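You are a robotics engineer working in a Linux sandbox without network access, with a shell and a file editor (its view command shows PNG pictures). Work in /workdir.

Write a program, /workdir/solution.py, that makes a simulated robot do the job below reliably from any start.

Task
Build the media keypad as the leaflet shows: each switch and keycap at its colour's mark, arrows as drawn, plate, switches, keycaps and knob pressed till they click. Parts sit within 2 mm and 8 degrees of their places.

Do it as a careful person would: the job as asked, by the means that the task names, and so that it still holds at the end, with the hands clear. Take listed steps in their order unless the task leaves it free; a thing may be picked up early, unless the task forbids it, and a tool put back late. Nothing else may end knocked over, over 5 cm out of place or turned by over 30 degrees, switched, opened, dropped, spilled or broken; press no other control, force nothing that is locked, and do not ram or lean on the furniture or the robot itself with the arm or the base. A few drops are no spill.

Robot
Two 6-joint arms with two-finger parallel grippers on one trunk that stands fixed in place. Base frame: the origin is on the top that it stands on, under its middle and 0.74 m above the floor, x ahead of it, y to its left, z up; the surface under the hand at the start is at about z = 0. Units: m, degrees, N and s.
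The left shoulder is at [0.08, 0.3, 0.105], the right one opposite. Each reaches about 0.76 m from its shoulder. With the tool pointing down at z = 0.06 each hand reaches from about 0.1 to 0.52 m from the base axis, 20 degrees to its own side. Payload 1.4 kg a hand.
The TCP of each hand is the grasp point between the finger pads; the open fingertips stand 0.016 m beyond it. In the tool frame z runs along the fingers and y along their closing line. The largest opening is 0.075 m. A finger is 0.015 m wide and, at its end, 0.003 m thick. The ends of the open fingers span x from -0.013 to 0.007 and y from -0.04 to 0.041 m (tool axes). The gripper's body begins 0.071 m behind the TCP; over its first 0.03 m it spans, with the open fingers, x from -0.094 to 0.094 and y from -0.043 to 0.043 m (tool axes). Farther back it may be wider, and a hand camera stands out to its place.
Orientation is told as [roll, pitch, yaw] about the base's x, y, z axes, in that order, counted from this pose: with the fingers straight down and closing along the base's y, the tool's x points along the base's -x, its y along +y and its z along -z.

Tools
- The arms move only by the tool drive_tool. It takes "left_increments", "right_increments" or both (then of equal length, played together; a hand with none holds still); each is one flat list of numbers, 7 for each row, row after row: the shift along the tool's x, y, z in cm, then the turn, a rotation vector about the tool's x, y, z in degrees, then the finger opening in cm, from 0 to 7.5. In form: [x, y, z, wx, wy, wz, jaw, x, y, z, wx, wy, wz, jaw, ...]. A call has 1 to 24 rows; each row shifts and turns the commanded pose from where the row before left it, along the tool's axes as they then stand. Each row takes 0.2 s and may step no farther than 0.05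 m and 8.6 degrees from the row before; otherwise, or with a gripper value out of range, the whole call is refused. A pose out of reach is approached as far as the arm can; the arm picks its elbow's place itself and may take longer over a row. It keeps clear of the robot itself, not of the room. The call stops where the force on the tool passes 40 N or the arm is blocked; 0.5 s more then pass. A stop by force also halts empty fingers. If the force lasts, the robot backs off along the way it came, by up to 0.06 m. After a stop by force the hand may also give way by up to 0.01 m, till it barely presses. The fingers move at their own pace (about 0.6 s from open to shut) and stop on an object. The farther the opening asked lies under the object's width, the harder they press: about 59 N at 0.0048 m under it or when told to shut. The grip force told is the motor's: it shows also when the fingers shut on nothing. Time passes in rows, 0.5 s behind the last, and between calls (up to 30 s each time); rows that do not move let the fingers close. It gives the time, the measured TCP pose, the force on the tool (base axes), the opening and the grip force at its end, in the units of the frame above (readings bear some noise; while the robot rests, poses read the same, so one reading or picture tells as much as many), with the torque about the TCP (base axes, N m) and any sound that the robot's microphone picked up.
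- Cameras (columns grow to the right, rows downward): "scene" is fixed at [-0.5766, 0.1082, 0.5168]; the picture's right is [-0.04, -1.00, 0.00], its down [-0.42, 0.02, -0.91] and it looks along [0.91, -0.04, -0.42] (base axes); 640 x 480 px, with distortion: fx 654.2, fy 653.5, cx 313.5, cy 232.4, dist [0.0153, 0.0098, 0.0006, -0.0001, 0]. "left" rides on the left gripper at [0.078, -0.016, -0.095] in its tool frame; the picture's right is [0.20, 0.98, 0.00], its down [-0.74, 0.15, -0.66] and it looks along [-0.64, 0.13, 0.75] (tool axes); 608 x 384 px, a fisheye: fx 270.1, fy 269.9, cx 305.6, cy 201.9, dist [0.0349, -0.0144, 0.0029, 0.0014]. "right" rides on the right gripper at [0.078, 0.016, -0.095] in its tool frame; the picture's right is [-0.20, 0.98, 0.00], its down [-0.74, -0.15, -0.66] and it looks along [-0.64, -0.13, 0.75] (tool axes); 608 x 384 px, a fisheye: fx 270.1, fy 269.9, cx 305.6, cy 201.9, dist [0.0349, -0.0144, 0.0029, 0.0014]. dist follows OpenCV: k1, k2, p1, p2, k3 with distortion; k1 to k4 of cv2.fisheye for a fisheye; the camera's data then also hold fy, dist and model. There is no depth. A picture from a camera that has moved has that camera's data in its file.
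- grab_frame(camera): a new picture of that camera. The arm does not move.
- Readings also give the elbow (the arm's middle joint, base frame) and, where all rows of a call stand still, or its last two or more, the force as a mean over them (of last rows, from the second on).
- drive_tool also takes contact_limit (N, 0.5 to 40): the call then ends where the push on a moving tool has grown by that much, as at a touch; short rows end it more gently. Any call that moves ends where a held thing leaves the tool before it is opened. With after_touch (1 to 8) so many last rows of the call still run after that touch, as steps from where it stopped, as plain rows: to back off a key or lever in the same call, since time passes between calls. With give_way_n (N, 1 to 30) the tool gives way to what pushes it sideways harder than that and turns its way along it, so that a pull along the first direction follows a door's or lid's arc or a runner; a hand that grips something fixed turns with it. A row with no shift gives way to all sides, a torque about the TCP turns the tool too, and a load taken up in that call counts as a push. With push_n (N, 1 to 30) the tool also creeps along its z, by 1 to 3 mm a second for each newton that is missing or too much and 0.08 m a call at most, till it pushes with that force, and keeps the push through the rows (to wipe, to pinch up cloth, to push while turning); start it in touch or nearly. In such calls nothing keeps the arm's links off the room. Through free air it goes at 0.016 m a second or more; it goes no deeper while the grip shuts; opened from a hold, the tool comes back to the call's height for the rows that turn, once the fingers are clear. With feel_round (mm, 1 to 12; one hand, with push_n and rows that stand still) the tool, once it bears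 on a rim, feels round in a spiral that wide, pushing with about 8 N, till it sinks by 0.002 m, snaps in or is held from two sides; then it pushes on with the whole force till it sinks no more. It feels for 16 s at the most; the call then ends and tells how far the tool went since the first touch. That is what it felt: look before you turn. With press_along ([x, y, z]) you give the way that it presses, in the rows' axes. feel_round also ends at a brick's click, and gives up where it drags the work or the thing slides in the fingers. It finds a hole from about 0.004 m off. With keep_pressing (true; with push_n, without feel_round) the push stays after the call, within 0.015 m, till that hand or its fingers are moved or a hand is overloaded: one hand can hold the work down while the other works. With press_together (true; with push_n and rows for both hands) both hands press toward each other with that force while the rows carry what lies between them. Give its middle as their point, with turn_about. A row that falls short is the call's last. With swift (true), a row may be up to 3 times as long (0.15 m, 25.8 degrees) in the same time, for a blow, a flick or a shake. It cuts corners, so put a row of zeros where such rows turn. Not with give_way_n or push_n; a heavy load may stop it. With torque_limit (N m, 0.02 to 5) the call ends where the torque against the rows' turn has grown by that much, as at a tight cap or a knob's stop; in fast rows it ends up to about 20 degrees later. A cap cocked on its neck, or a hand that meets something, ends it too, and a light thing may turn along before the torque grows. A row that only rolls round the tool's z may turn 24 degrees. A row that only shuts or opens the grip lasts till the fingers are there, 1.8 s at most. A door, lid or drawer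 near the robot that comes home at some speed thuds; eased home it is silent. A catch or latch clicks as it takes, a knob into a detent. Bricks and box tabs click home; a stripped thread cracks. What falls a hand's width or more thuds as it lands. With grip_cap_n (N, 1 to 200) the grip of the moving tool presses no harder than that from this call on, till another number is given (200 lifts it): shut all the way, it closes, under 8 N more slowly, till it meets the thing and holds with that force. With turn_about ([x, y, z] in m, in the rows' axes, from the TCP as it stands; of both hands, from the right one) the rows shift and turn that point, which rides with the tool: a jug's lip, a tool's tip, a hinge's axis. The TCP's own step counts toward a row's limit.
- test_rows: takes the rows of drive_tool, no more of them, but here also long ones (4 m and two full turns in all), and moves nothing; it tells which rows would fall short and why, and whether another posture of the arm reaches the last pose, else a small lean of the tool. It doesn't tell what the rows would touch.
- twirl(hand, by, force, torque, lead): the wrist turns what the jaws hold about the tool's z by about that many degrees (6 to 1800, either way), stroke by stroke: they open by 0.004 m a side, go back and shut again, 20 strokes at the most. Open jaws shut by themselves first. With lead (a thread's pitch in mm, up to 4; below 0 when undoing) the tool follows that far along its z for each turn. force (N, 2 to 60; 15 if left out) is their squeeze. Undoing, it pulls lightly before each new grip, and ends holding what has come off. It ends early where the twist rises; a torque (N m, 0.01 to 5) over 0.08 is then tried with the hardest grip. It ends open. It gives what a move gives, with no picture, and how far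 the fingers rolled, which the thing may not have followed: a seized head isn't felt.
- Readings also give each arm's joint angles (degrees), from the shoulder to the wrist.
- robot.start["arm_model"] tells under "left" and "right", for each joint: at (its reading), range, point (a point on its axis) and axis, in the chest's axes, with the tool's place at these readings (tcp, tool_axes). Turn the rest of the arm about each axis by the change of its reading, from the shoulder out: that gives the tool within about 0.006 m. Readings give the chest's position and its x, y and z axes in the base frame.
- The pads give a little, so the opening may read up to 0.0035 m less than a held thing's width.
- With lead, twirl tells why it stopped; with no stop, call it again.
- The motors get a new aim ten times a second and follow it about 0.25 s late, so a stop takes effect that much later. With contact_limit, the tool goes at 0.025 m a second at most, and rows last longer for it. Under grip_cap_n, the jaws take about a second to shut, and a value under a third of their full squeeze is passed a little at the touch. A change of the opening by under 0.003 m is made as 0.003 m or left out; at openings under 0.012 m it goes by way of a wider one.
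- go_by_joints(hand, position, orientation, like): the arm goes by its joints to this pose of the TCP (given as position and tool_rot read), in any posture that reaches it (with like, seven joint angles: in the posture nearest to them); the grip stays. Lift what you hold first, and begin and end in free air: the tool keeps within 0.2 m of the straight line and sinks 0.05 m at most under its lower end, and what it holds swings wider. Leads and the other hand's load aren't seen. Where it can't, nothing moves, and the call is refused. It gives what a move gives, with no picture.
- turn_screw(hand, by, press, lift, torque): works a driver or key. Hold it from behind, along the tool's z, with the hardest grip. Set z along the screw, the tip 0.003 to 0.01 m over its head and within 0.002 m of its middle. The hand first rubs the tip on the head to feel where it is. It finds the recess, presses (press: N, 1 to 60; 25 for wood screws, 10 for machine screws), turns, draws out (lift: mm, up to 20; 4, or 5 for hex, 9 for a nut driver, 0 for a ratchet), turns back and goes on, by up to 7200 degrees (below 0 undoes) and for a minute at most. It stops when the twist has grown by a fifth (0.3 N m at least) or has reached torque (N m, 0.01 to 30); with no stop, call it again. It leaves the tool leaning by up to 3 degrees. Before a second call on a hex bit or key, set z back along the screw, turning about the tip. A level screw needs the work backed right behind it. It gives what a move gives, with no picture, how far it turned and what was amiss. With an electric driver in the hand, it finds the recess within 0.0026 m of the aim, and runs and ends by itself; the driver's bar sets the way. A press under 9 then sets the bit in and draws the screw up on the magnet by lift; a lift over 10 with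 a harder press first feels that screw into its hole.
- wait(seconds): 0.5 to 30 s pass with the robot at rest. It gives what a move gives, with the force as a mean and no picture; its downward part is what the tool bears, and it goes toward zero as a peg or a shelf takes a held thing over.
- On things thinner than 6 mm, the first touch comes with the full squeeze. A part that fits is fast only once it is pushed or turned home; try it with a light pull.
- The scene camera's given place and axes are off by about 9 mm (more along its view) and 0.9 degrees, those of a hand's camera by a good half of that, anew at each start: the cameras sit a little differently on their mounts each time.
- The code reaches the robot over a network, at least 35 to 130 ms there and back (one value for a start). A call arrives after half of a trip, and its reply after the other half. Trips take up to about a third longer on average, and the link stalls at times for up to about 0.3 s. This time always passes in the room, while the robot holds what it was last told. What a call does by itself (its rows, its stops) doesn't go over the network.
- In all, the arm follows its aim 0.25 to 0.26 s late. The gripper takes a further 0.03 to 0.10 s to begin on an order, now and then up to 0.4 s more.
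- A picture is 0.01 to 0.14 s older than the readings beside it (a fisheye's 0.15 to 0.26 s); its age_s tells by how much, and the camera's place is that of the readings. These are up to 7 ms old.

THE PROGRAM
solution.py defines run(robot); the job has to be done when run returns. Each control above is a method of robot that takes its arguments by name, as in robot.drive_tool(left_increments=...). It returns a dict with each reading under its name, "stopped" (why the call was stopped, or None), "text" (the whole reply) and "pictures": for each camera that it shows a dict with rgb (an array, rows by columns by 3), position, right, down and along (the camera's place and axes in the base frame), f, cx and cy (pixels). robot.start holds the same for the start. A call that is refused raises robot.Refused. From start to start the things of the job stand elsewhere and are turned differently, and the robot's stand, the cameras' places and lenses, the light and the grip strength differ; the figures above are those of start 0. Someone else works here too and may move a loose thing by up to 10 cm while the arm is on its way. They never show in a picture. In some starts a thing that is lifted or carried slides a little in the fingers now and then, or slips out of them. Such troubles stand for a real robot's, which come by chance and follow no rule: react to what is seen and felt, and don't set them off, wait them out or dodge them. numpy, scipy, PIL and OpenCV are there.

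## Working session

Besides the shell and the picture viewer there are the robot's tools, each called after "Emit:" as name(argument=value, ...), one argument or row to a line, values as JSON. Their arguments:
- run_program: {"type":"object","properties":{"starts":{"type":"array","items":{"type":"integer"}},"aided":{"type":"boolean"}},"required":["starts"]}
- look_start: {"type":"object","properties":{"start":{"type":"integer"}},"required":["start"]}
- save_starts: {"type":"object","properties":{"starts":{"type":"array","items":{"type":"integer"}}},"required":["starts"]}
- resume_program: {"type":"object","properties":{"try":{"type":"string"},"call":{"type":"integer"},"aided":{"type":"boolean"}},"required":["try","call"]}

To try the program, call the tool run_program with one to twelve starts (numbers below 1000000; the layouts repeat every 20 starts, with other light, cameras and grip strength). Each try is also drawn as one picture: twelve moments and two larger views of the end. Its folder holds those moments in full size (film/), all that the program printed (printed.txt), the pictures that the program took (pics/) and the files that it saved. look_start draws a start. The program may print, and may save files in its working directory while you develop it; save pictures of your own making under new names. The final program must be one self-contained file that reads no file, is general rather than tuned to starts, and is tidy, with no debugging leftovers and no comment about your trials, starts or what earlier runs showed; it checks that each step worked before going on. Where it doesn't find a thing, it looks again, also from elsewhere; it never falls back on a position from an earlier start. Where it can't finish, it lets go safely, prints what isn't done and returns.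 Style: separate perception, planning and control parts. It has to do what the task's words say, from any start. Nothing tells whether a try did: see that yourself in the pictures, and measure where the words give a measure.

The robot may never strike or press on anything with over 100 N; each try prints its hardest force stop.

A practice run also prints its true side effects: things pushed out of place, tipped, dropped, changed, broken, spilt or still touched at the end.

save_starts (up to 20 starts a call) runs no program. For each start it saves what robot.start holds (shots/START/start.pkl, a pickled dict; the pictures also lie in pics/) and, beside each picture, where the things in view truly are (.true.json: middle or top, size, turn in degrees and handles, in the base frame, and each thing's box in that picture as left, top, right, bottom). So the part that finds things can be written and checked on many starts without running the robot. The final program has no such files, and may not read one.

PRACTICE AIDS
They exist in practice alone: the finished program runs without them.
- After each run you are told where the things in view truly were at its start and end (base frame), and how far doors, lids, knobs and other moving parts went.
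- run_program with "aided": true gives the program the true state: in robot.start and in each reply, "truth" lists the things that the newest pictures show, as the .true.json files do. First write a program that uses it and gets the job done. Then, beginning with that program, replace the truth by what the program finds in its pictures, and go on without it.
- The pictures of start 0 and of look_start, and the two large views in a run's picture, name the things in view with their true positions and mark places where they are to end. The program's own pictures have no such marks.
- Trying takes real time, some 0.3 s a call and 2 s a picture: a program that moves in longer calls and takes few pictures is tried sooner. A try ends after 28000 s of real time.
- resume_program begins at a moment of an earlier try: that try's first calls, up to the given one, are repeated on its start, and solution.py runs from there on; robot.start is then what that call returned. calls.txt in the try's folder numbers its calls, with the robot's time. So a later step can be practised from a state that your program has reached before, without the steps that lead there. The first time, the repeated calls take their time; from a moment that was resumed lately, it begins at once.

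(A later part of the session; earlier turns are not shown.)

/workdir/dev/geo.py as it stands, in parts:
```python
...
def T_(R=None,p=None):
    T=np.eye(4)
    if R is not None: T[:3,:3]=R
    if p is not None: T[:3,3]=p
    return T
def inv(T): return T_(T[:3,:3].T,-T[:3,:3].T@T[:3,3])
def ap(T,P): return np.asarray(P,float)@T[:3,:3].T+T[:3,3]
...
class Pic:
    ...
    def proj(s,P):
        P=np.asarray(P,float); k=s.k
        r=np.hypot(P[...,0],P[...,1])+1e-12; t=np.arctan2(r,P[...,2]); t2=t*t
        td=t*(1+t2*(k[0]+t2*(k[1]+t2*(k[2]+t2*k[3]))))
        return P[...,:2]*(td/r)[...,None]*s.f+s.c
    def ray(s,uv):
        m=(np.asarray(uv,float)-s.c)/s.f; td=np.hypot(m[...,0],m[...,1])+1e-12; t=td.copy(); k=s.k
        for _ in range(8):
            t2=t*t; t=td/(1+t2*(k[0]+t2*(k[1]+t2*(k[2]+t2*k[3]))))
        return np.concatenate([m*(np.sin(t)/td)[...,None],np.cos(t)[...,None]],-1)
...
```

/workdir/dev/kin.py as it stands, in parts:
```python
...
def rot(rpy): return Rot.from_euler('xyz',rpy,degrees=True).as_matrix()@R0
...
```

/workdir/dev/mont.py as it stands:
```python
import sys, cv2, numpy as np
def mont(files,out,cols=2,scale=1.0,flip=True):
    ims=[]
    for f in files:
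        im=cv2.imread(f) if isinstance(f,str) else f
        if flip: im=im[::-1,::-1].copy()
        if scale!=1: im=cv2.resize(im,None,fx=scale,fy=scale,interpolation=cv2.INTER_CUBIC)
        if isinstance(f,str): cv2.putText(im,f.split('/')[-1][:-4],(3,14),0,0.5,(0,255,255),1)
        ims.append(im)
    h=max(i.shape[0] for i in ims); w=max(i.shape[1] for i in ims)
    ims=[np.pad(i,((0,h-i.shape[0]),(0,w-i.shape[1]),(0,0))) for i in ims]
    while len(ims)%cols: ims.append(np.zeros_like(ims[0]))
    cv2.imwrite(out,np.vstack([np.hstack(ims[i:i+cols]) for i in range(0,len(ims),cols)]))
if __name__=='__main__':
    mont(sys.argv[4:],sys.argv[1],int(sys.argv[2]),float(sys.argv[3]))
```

View /workdir/v/a.png

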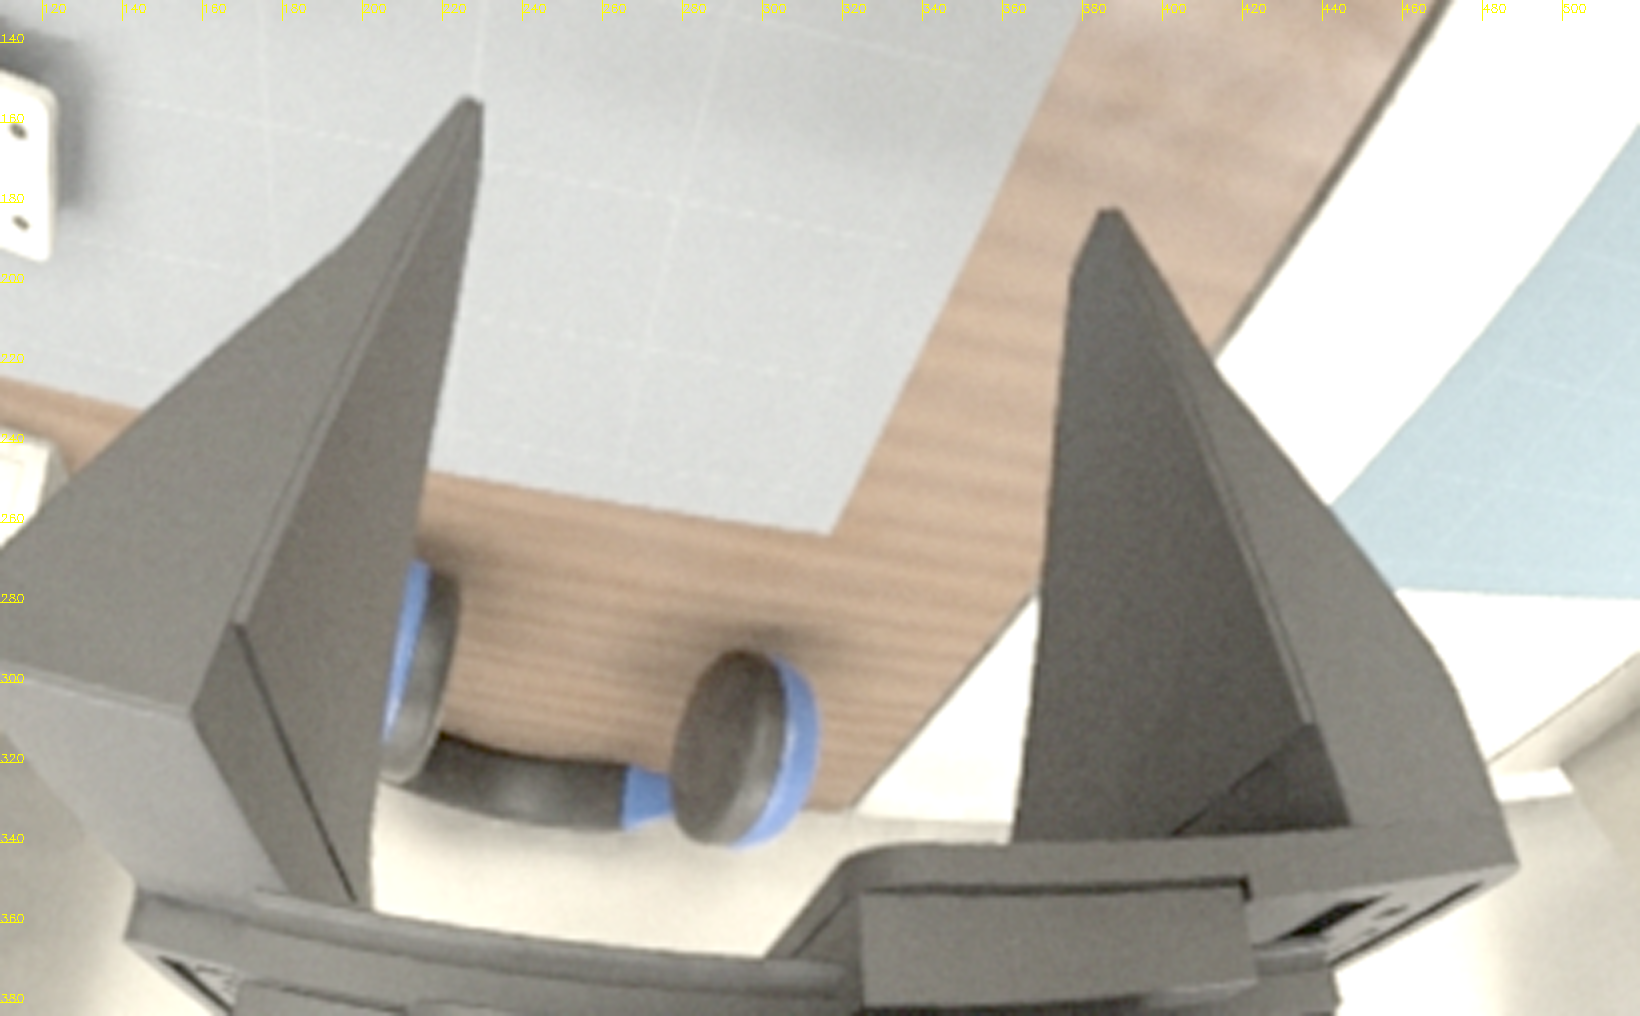

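View /workdir/v/b.png

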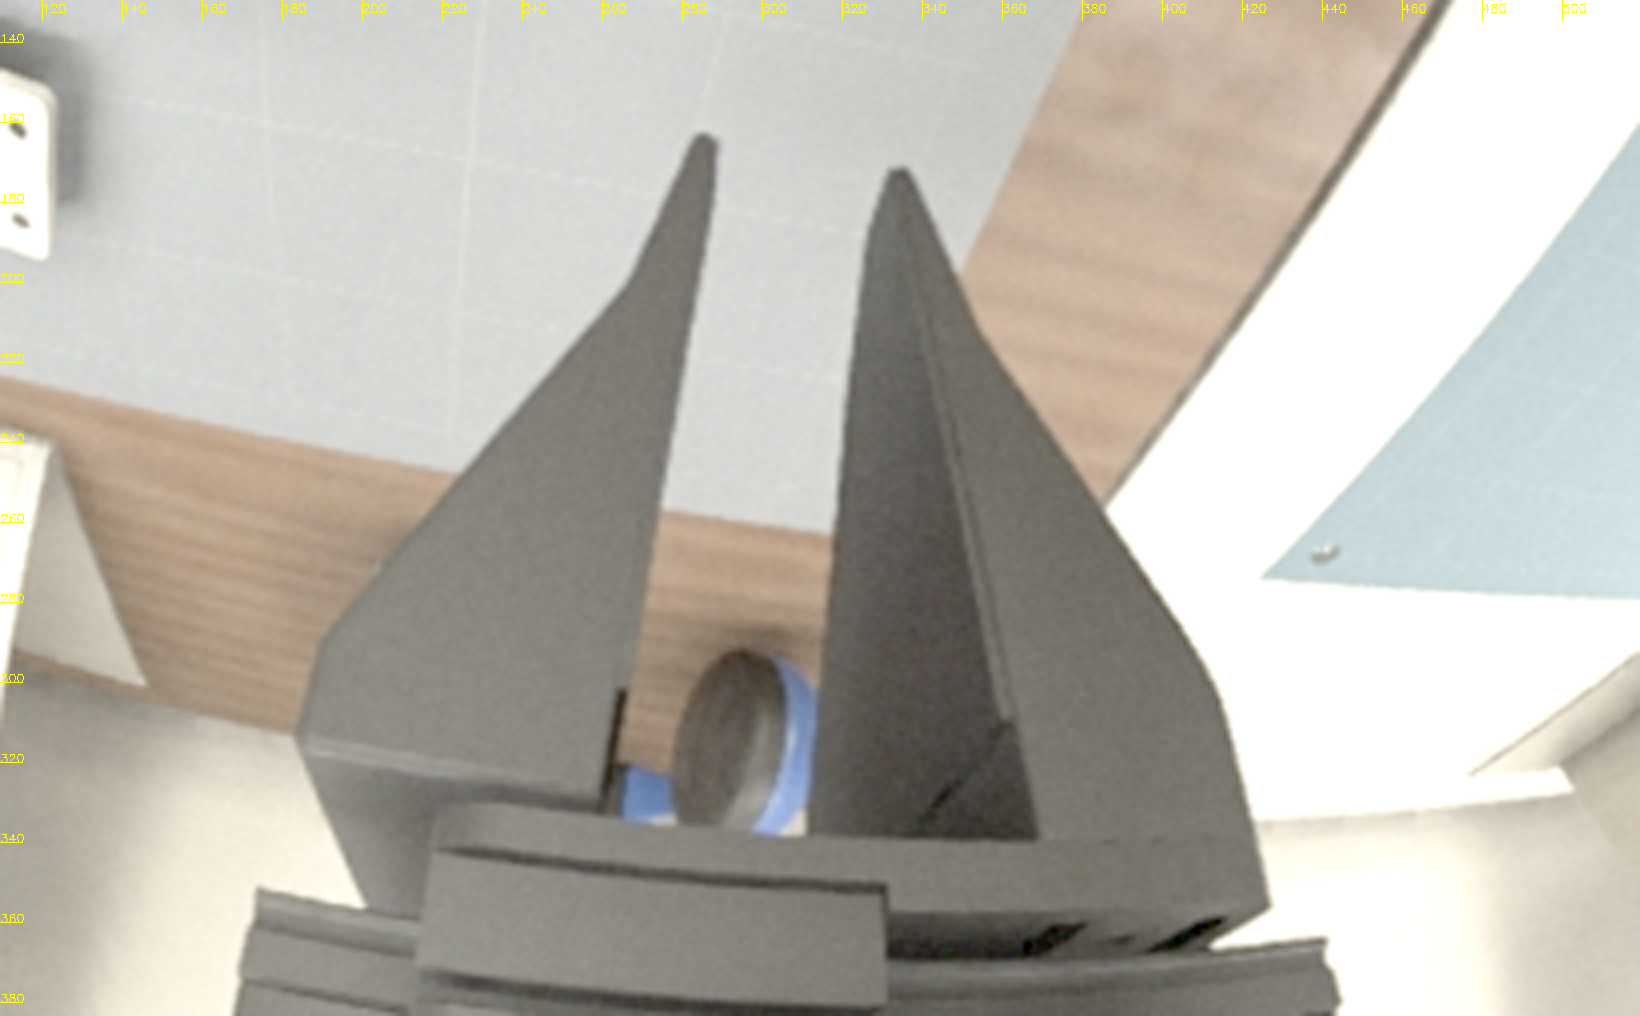

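```bash
cd /workdir/dev; cat > f2.py <<'E'
from geo import *
from kin import *
import pickle
np.set_printoptions(suppress=True,linewidth=200,precision=2)
L=pickle.load(open('../runs/004_start5/log.pkl','rb'))
J=[e for e in L if e['tag']=='jaw']
def tool(e):
    s=e['side']; return T_(rot(e['read'][s+'_tool_rot']),np.array(e['read'][s+'_position'])*1000)
pa,pb=Pic(J[7]['pic']),Pic(J[4]['pic'])
M=inv(tool(J[7]))@pa.T; print(M)
print(inv(tool(J[15]))@Pic(J[15]['pic']).T)
px=lambda p:np.array(p)/4+[110,130]-np.array(.5)
def tri(a,b,sg):
    o1=M[:3,3]-[0,sg*37.5,0]; o2=M[:3,3]-[0,sg*10,0]
    d1=M[:3,:3]@pa.ray(px(a)); d2=M[:3,:3]@pb.ray(px(b))
    t=np.linalg.lstsq(np.c_[d1,-d2],o2-o1,rcond=None)[0]
    return (o1+t[0]*d1+o2+t[1]*d2)/2, np.linalg.norm(o1+t[0]*d1-o2-t[1]*d2)
for n,a,b,sg in [('tfo',(463,97),(697,135),-1),('tfi',(480,100),(715,140),-1),('kink',(343,245),(630,285),-1),('pad',(240,625),(625,690),-1),('base',(192,710),(600,808),-1),
 ('tfi',(1100,210),(890,170),1),('tfo',(1118,210),(908,168),1),('tb',(1072,275),(867,232),1),('kink',(1222,375),(978,330),1),('sh1',(1445,670),(1218,692),1),('pad',(1311,722),(1008,720),1),('slide',(1518,862),(1270,906),1)]:
    print(n,*tri(a,b,sg))
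for a in [(1072,275),(1040,590),(1015,843)]:
    d=M[:3,:3]@pa.ray(px(a)); print(M[:3,3]+d*(37.5-M[1,3])/d[1])
E
python f2.py
```

```text
[[  0.2   -0.74  -0.64  77.01]
 [  0.98   0.15   0.13 -15.53]
 [ -0.    -0.66   0.75 -94.75]
 [  0.     0.     0.     1.  ]]
[[ -0.2   -0.74  -0.64  77.74]
 [  0.98  -0.15  -0.13  15.67]
 [ -0.    -0.66   0.75 -94.88]
 [  0.     0.     0.     1.  ]]
tfo [ 8.75 -1.55 10.08] 0.19795526060683438
tfi [8.91 0.57 9.57] 0.37171514633077407
kink [ 10.14  -6.28 -19.49] 0.4049260281984992
pad [  8.92  -2.64 -59.52] 0.05806554696967047
base [ 10.07  -3.52 -68.04] 1.6922449487876774
tfi [ 7.78  1.74 10.83] 0.13314413687227836
tfo [9.02 3.51 9.88] 0.3117887179546881
tb [-0.87  0.89  8.71] 1.040225138673646
kink [ 11.63   6.92 -20.4 ] 0.8415664723626359
sh1 [  5.04  27.49 -53.13] 1.8958586119184155
pad [  9.32   5.18 -59.55] 0.0867326539536279
slide [  7.98  25.28 -74.24] 0.7505245937140919
[-0.03 37.5   6.75]
[-25.22  37.5  -23.57]
[-42.42  37.5  -49.88]
```

```bash
cd /workdir/dev; cat > f3.py <<'E'
from geo import *
from kin import *
from mont import mont
import pickle
L=pickle.load(open('../runs/006_start18/log.pkl','rb'))
print([(i,e['tag']) for i,e in enumerate(L)])
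ims=[]
for e in L:
    if e['tag']=='grip' :
        ims.append(cv2.resize(e['pic']['rgb'][120:240,245:365,::-1][::-1,::-1],None,fx=4,fy=4,interpolation=cv2.INTER_CUBIC))
for tag in('blue key switch','green keycap','volume knob'):
    for e in [e for e in L if e['tag']==tag][-3:]:
        im=e['pic']['rgb']; p=Pic(e['pic']); t={x['name']:x for x in e['truth']}[tag]; b=t['box']
        u,v=(b[0]+b[2])//2,(b[1]+b[3])//2
        im=np.pad(im,((60,60),(60,60),(0,0)))[v+20:v+100,u+20:u+100,::-1][::-1,::-1]
        ims.append(cv2.resize(im,None,fx=6,fy=6,interpolation=cv2.INTER_CUBIC))
mont(ims,'../v/a.png',4,0.8,False)
E
python f3.py
```

```text
[(0, 'start'), (1, 'cal'), (2, 'cal'), (3, 'cal'), (4, 'cal'), (5, 'cal'), (6, 'cal'), (7, 'cal'), (8, 'cal'), (9, 'case'), (10, 'case'), (11, 'case'), (12, 'case'), (13, 'case'), (14, 'case'), (15, 'case'), (16, 'case'), (17, 'blue key switch'), (18, 'blue key switch'), (19, 'blue key switch'), (20, 'blue key switch'), (21, 'blue key switch'), (22, 'blue key switch'), (23, 'blue key switch'), (24, 'blue key switch'), (25, 'blue key switch'), (26, 'green keycap'), (27, 'green keycap'), (28, 'green keycap'), (29, 'green keycap'), (30, 'green keycap'), (31, 'volume knob'), (32, 'volume knob'), (33, 'volume knob'), (34, 'volume knob'), (35, 'volume knob'), (36, 'volume knob'), (37, 'volume knob'), (38, 'volume knob'), (39, 'volume knob'), (40, 'grip'), (41, 'grip'), (42, 'grip'), (43, 'grip'), (44, 'grip'), (45, 'grip')]Traceback (most recent call last):
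  File "/workdir/dev/f3.py", line 13, in <module>
    im=e['pic']['rgb']; p=Pic(e['pic']); t={x['name']:x for x in e['truth']}[tag]; b=t['box']
                                                                                     ~^^^^^^^
KeyError: 'box'
```

View /workdir/v/a.png

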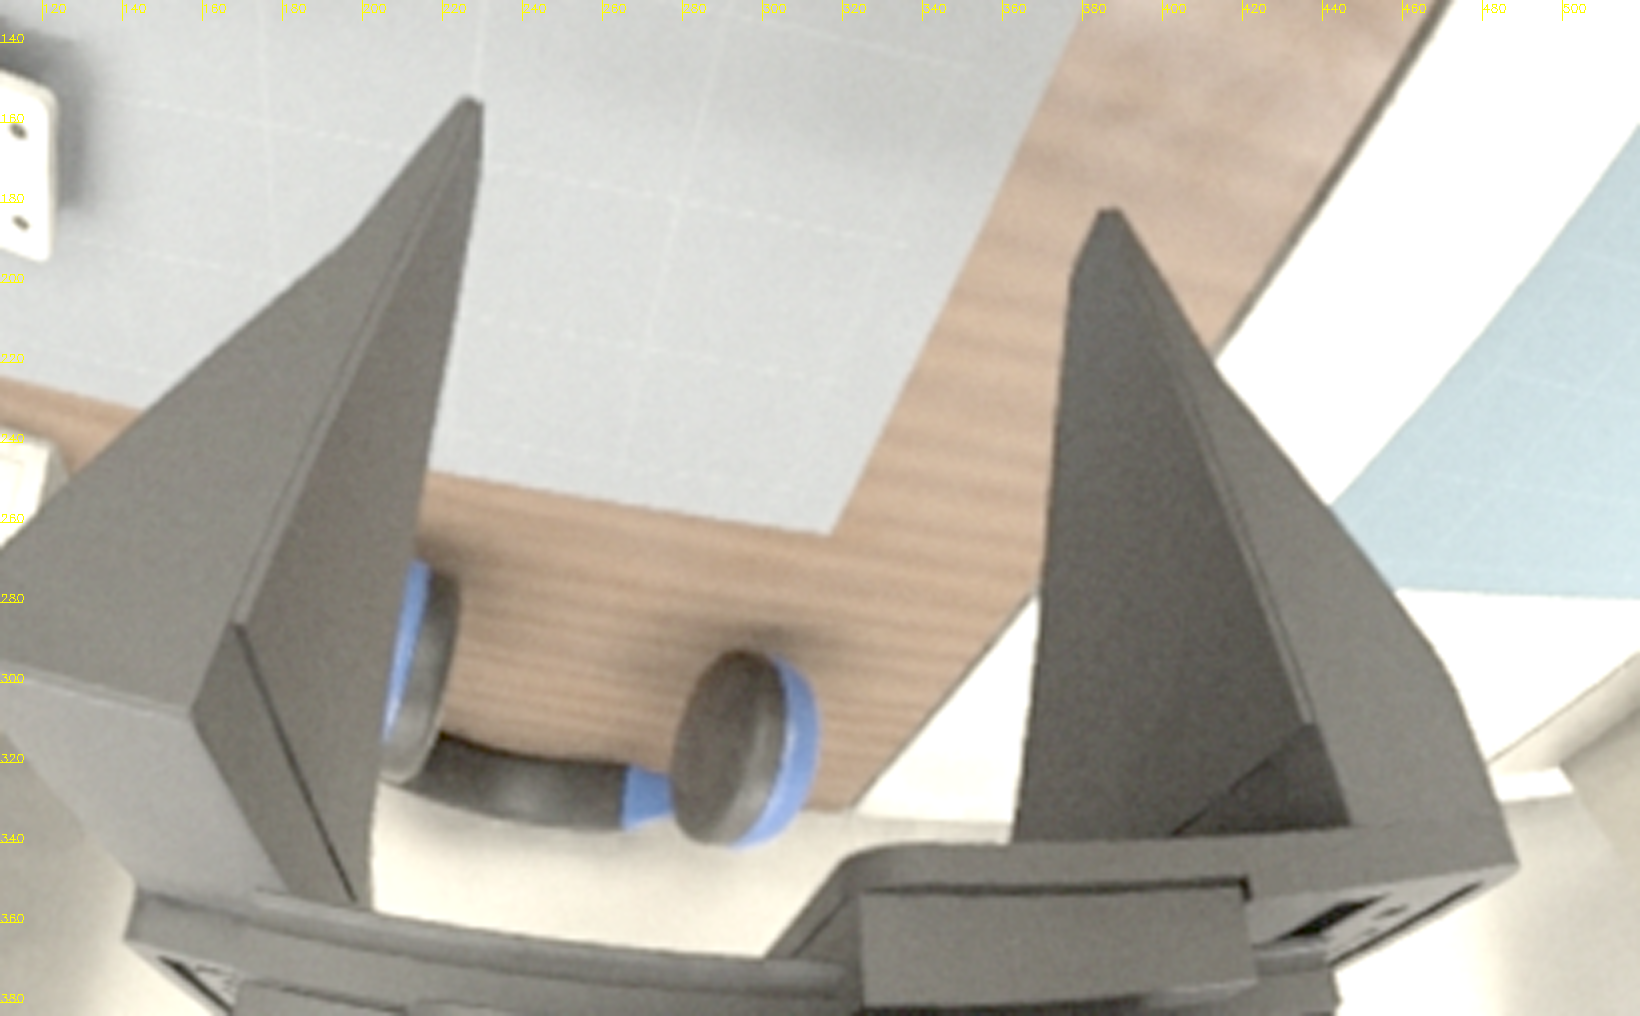

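```bash
cd /workdir/dev; cat > f3.py <<'E'
from geo import *
from kin import *
from mont import mont
import pickle
L=pickle.load(open('../runs/006_start18/log.pkl','rb'))
ims=[]
for e in L[40:46:2]:
        ims.append(cv2.resize(e['pic']['rgb'][130:220,260:350,::-1][::-1,::-1],None,fx=4,fy=4,interpolation=cv2.INTER_CUBIC))
for i in(17,19,21,23,25,26,28,30,31):
        e=L[i]; im=e['pic']['rgb']; p=Pic(e['pic']); t={x['name']:x for x in e['truth']}[e['tag']]
        u,v=p.proj(ap(inv(p.T),np.array(t['centre'])*1000)).astype(int)
        im=np.pad(im,((60,60),(60,60),(0,0)))[v+15:v+105,u+15:u+105,::-1][::-1,::-1]
        ims.append(cv2.resize(im,None,fx=4,fy=4,interpolation=cv2.INTER_CUBIC))
mont(ims,'../v/a.png',4,1,False)
E
python f3.py
```

```text
(no output)
```

View /workdir/v/a.png

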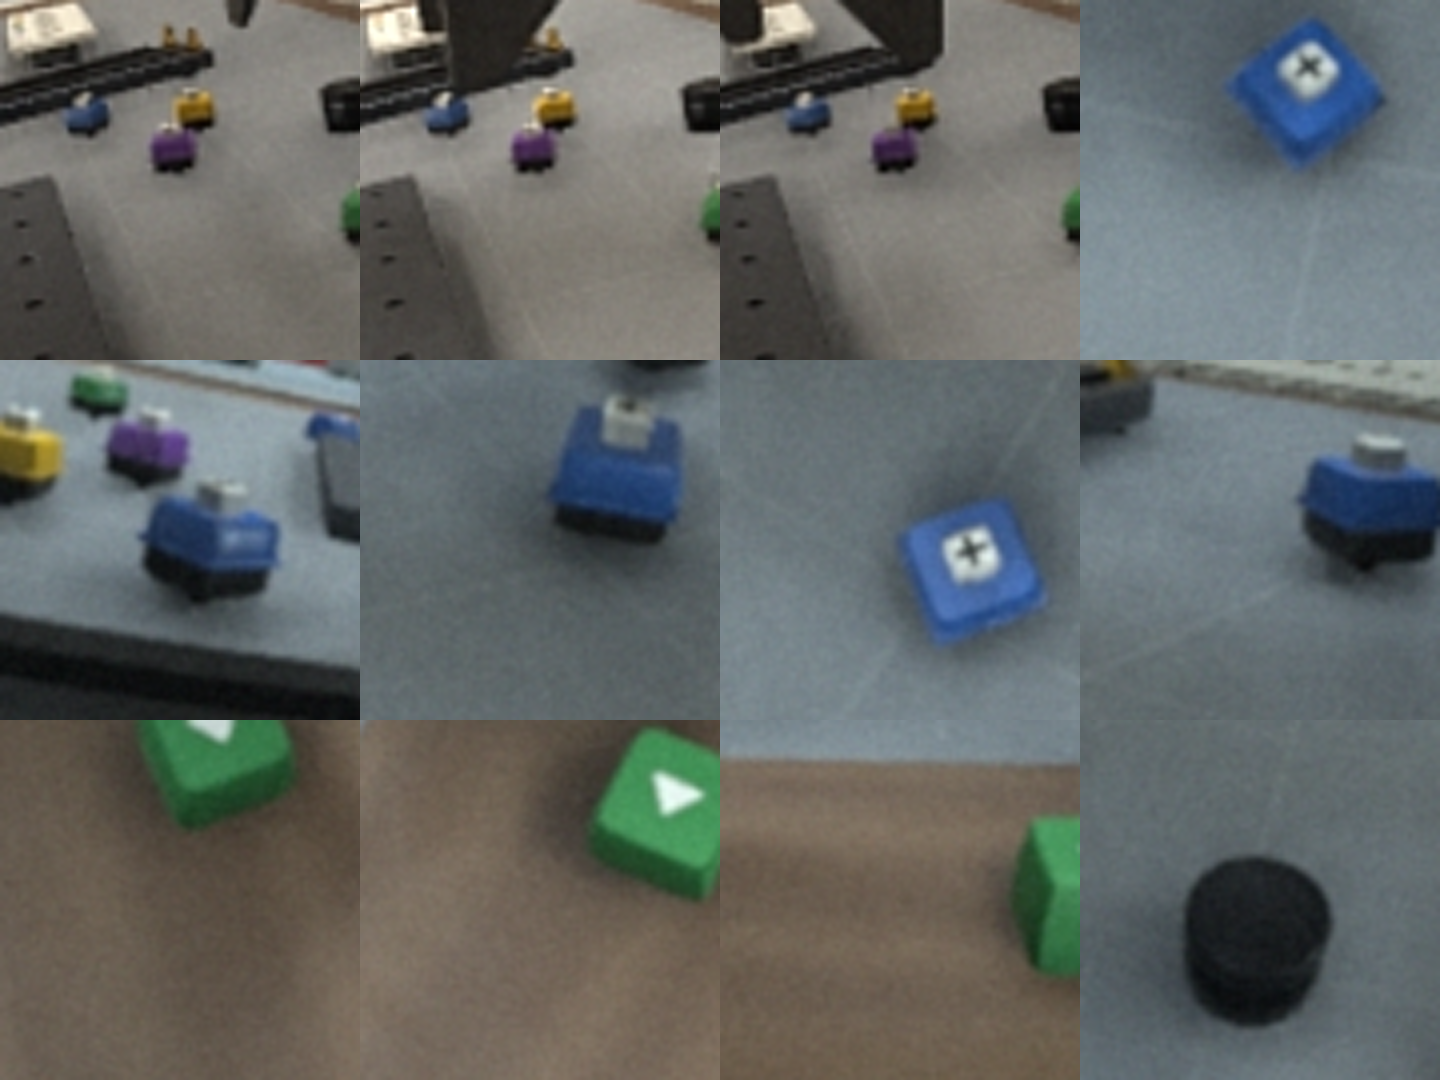

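```bash
cd /workdir/dev; cat > f4.py <<'E'
from geo import *
from kin import *
from mont import mont
import pickle,sys
L=pickle.load(open('../runs/006_start18/log.pkl','rb'))
g=lambda im:(255*np.clip(im/200.,0,1)**0.6).astype(np.uint8)
mont([g(L[i]['pic']['rgb'][:,:,::-1]) for i in (9,10,11,13,15,16)],'../v/a.png',2,1.3)
L=pickle.load(open('../runs/006_start13/log.pkl','rb'))
print([(i,e['tag']) for i,e in enumerate(L)])
B=[e for e in L if e['tag']=='board']
mont([g(e['pic']['rgb'][:,:,::-1]) for e in B[:6]],'../v/b.png',2,1.3)
E
python f4.py
```

```text
[(0, 'start'), (1, 'top'), (2, 'top'), (3, 'top'), (4, 'top'), (5, 'top'), (6, 'top'), (7, 'top'), (8, 'top'), (9, 'board'), (10, 'board'), (11, 'board'), (12, 'board'), (13, 'board'), (14, 'board'), (15, 'board'), (16, 'board')]
```

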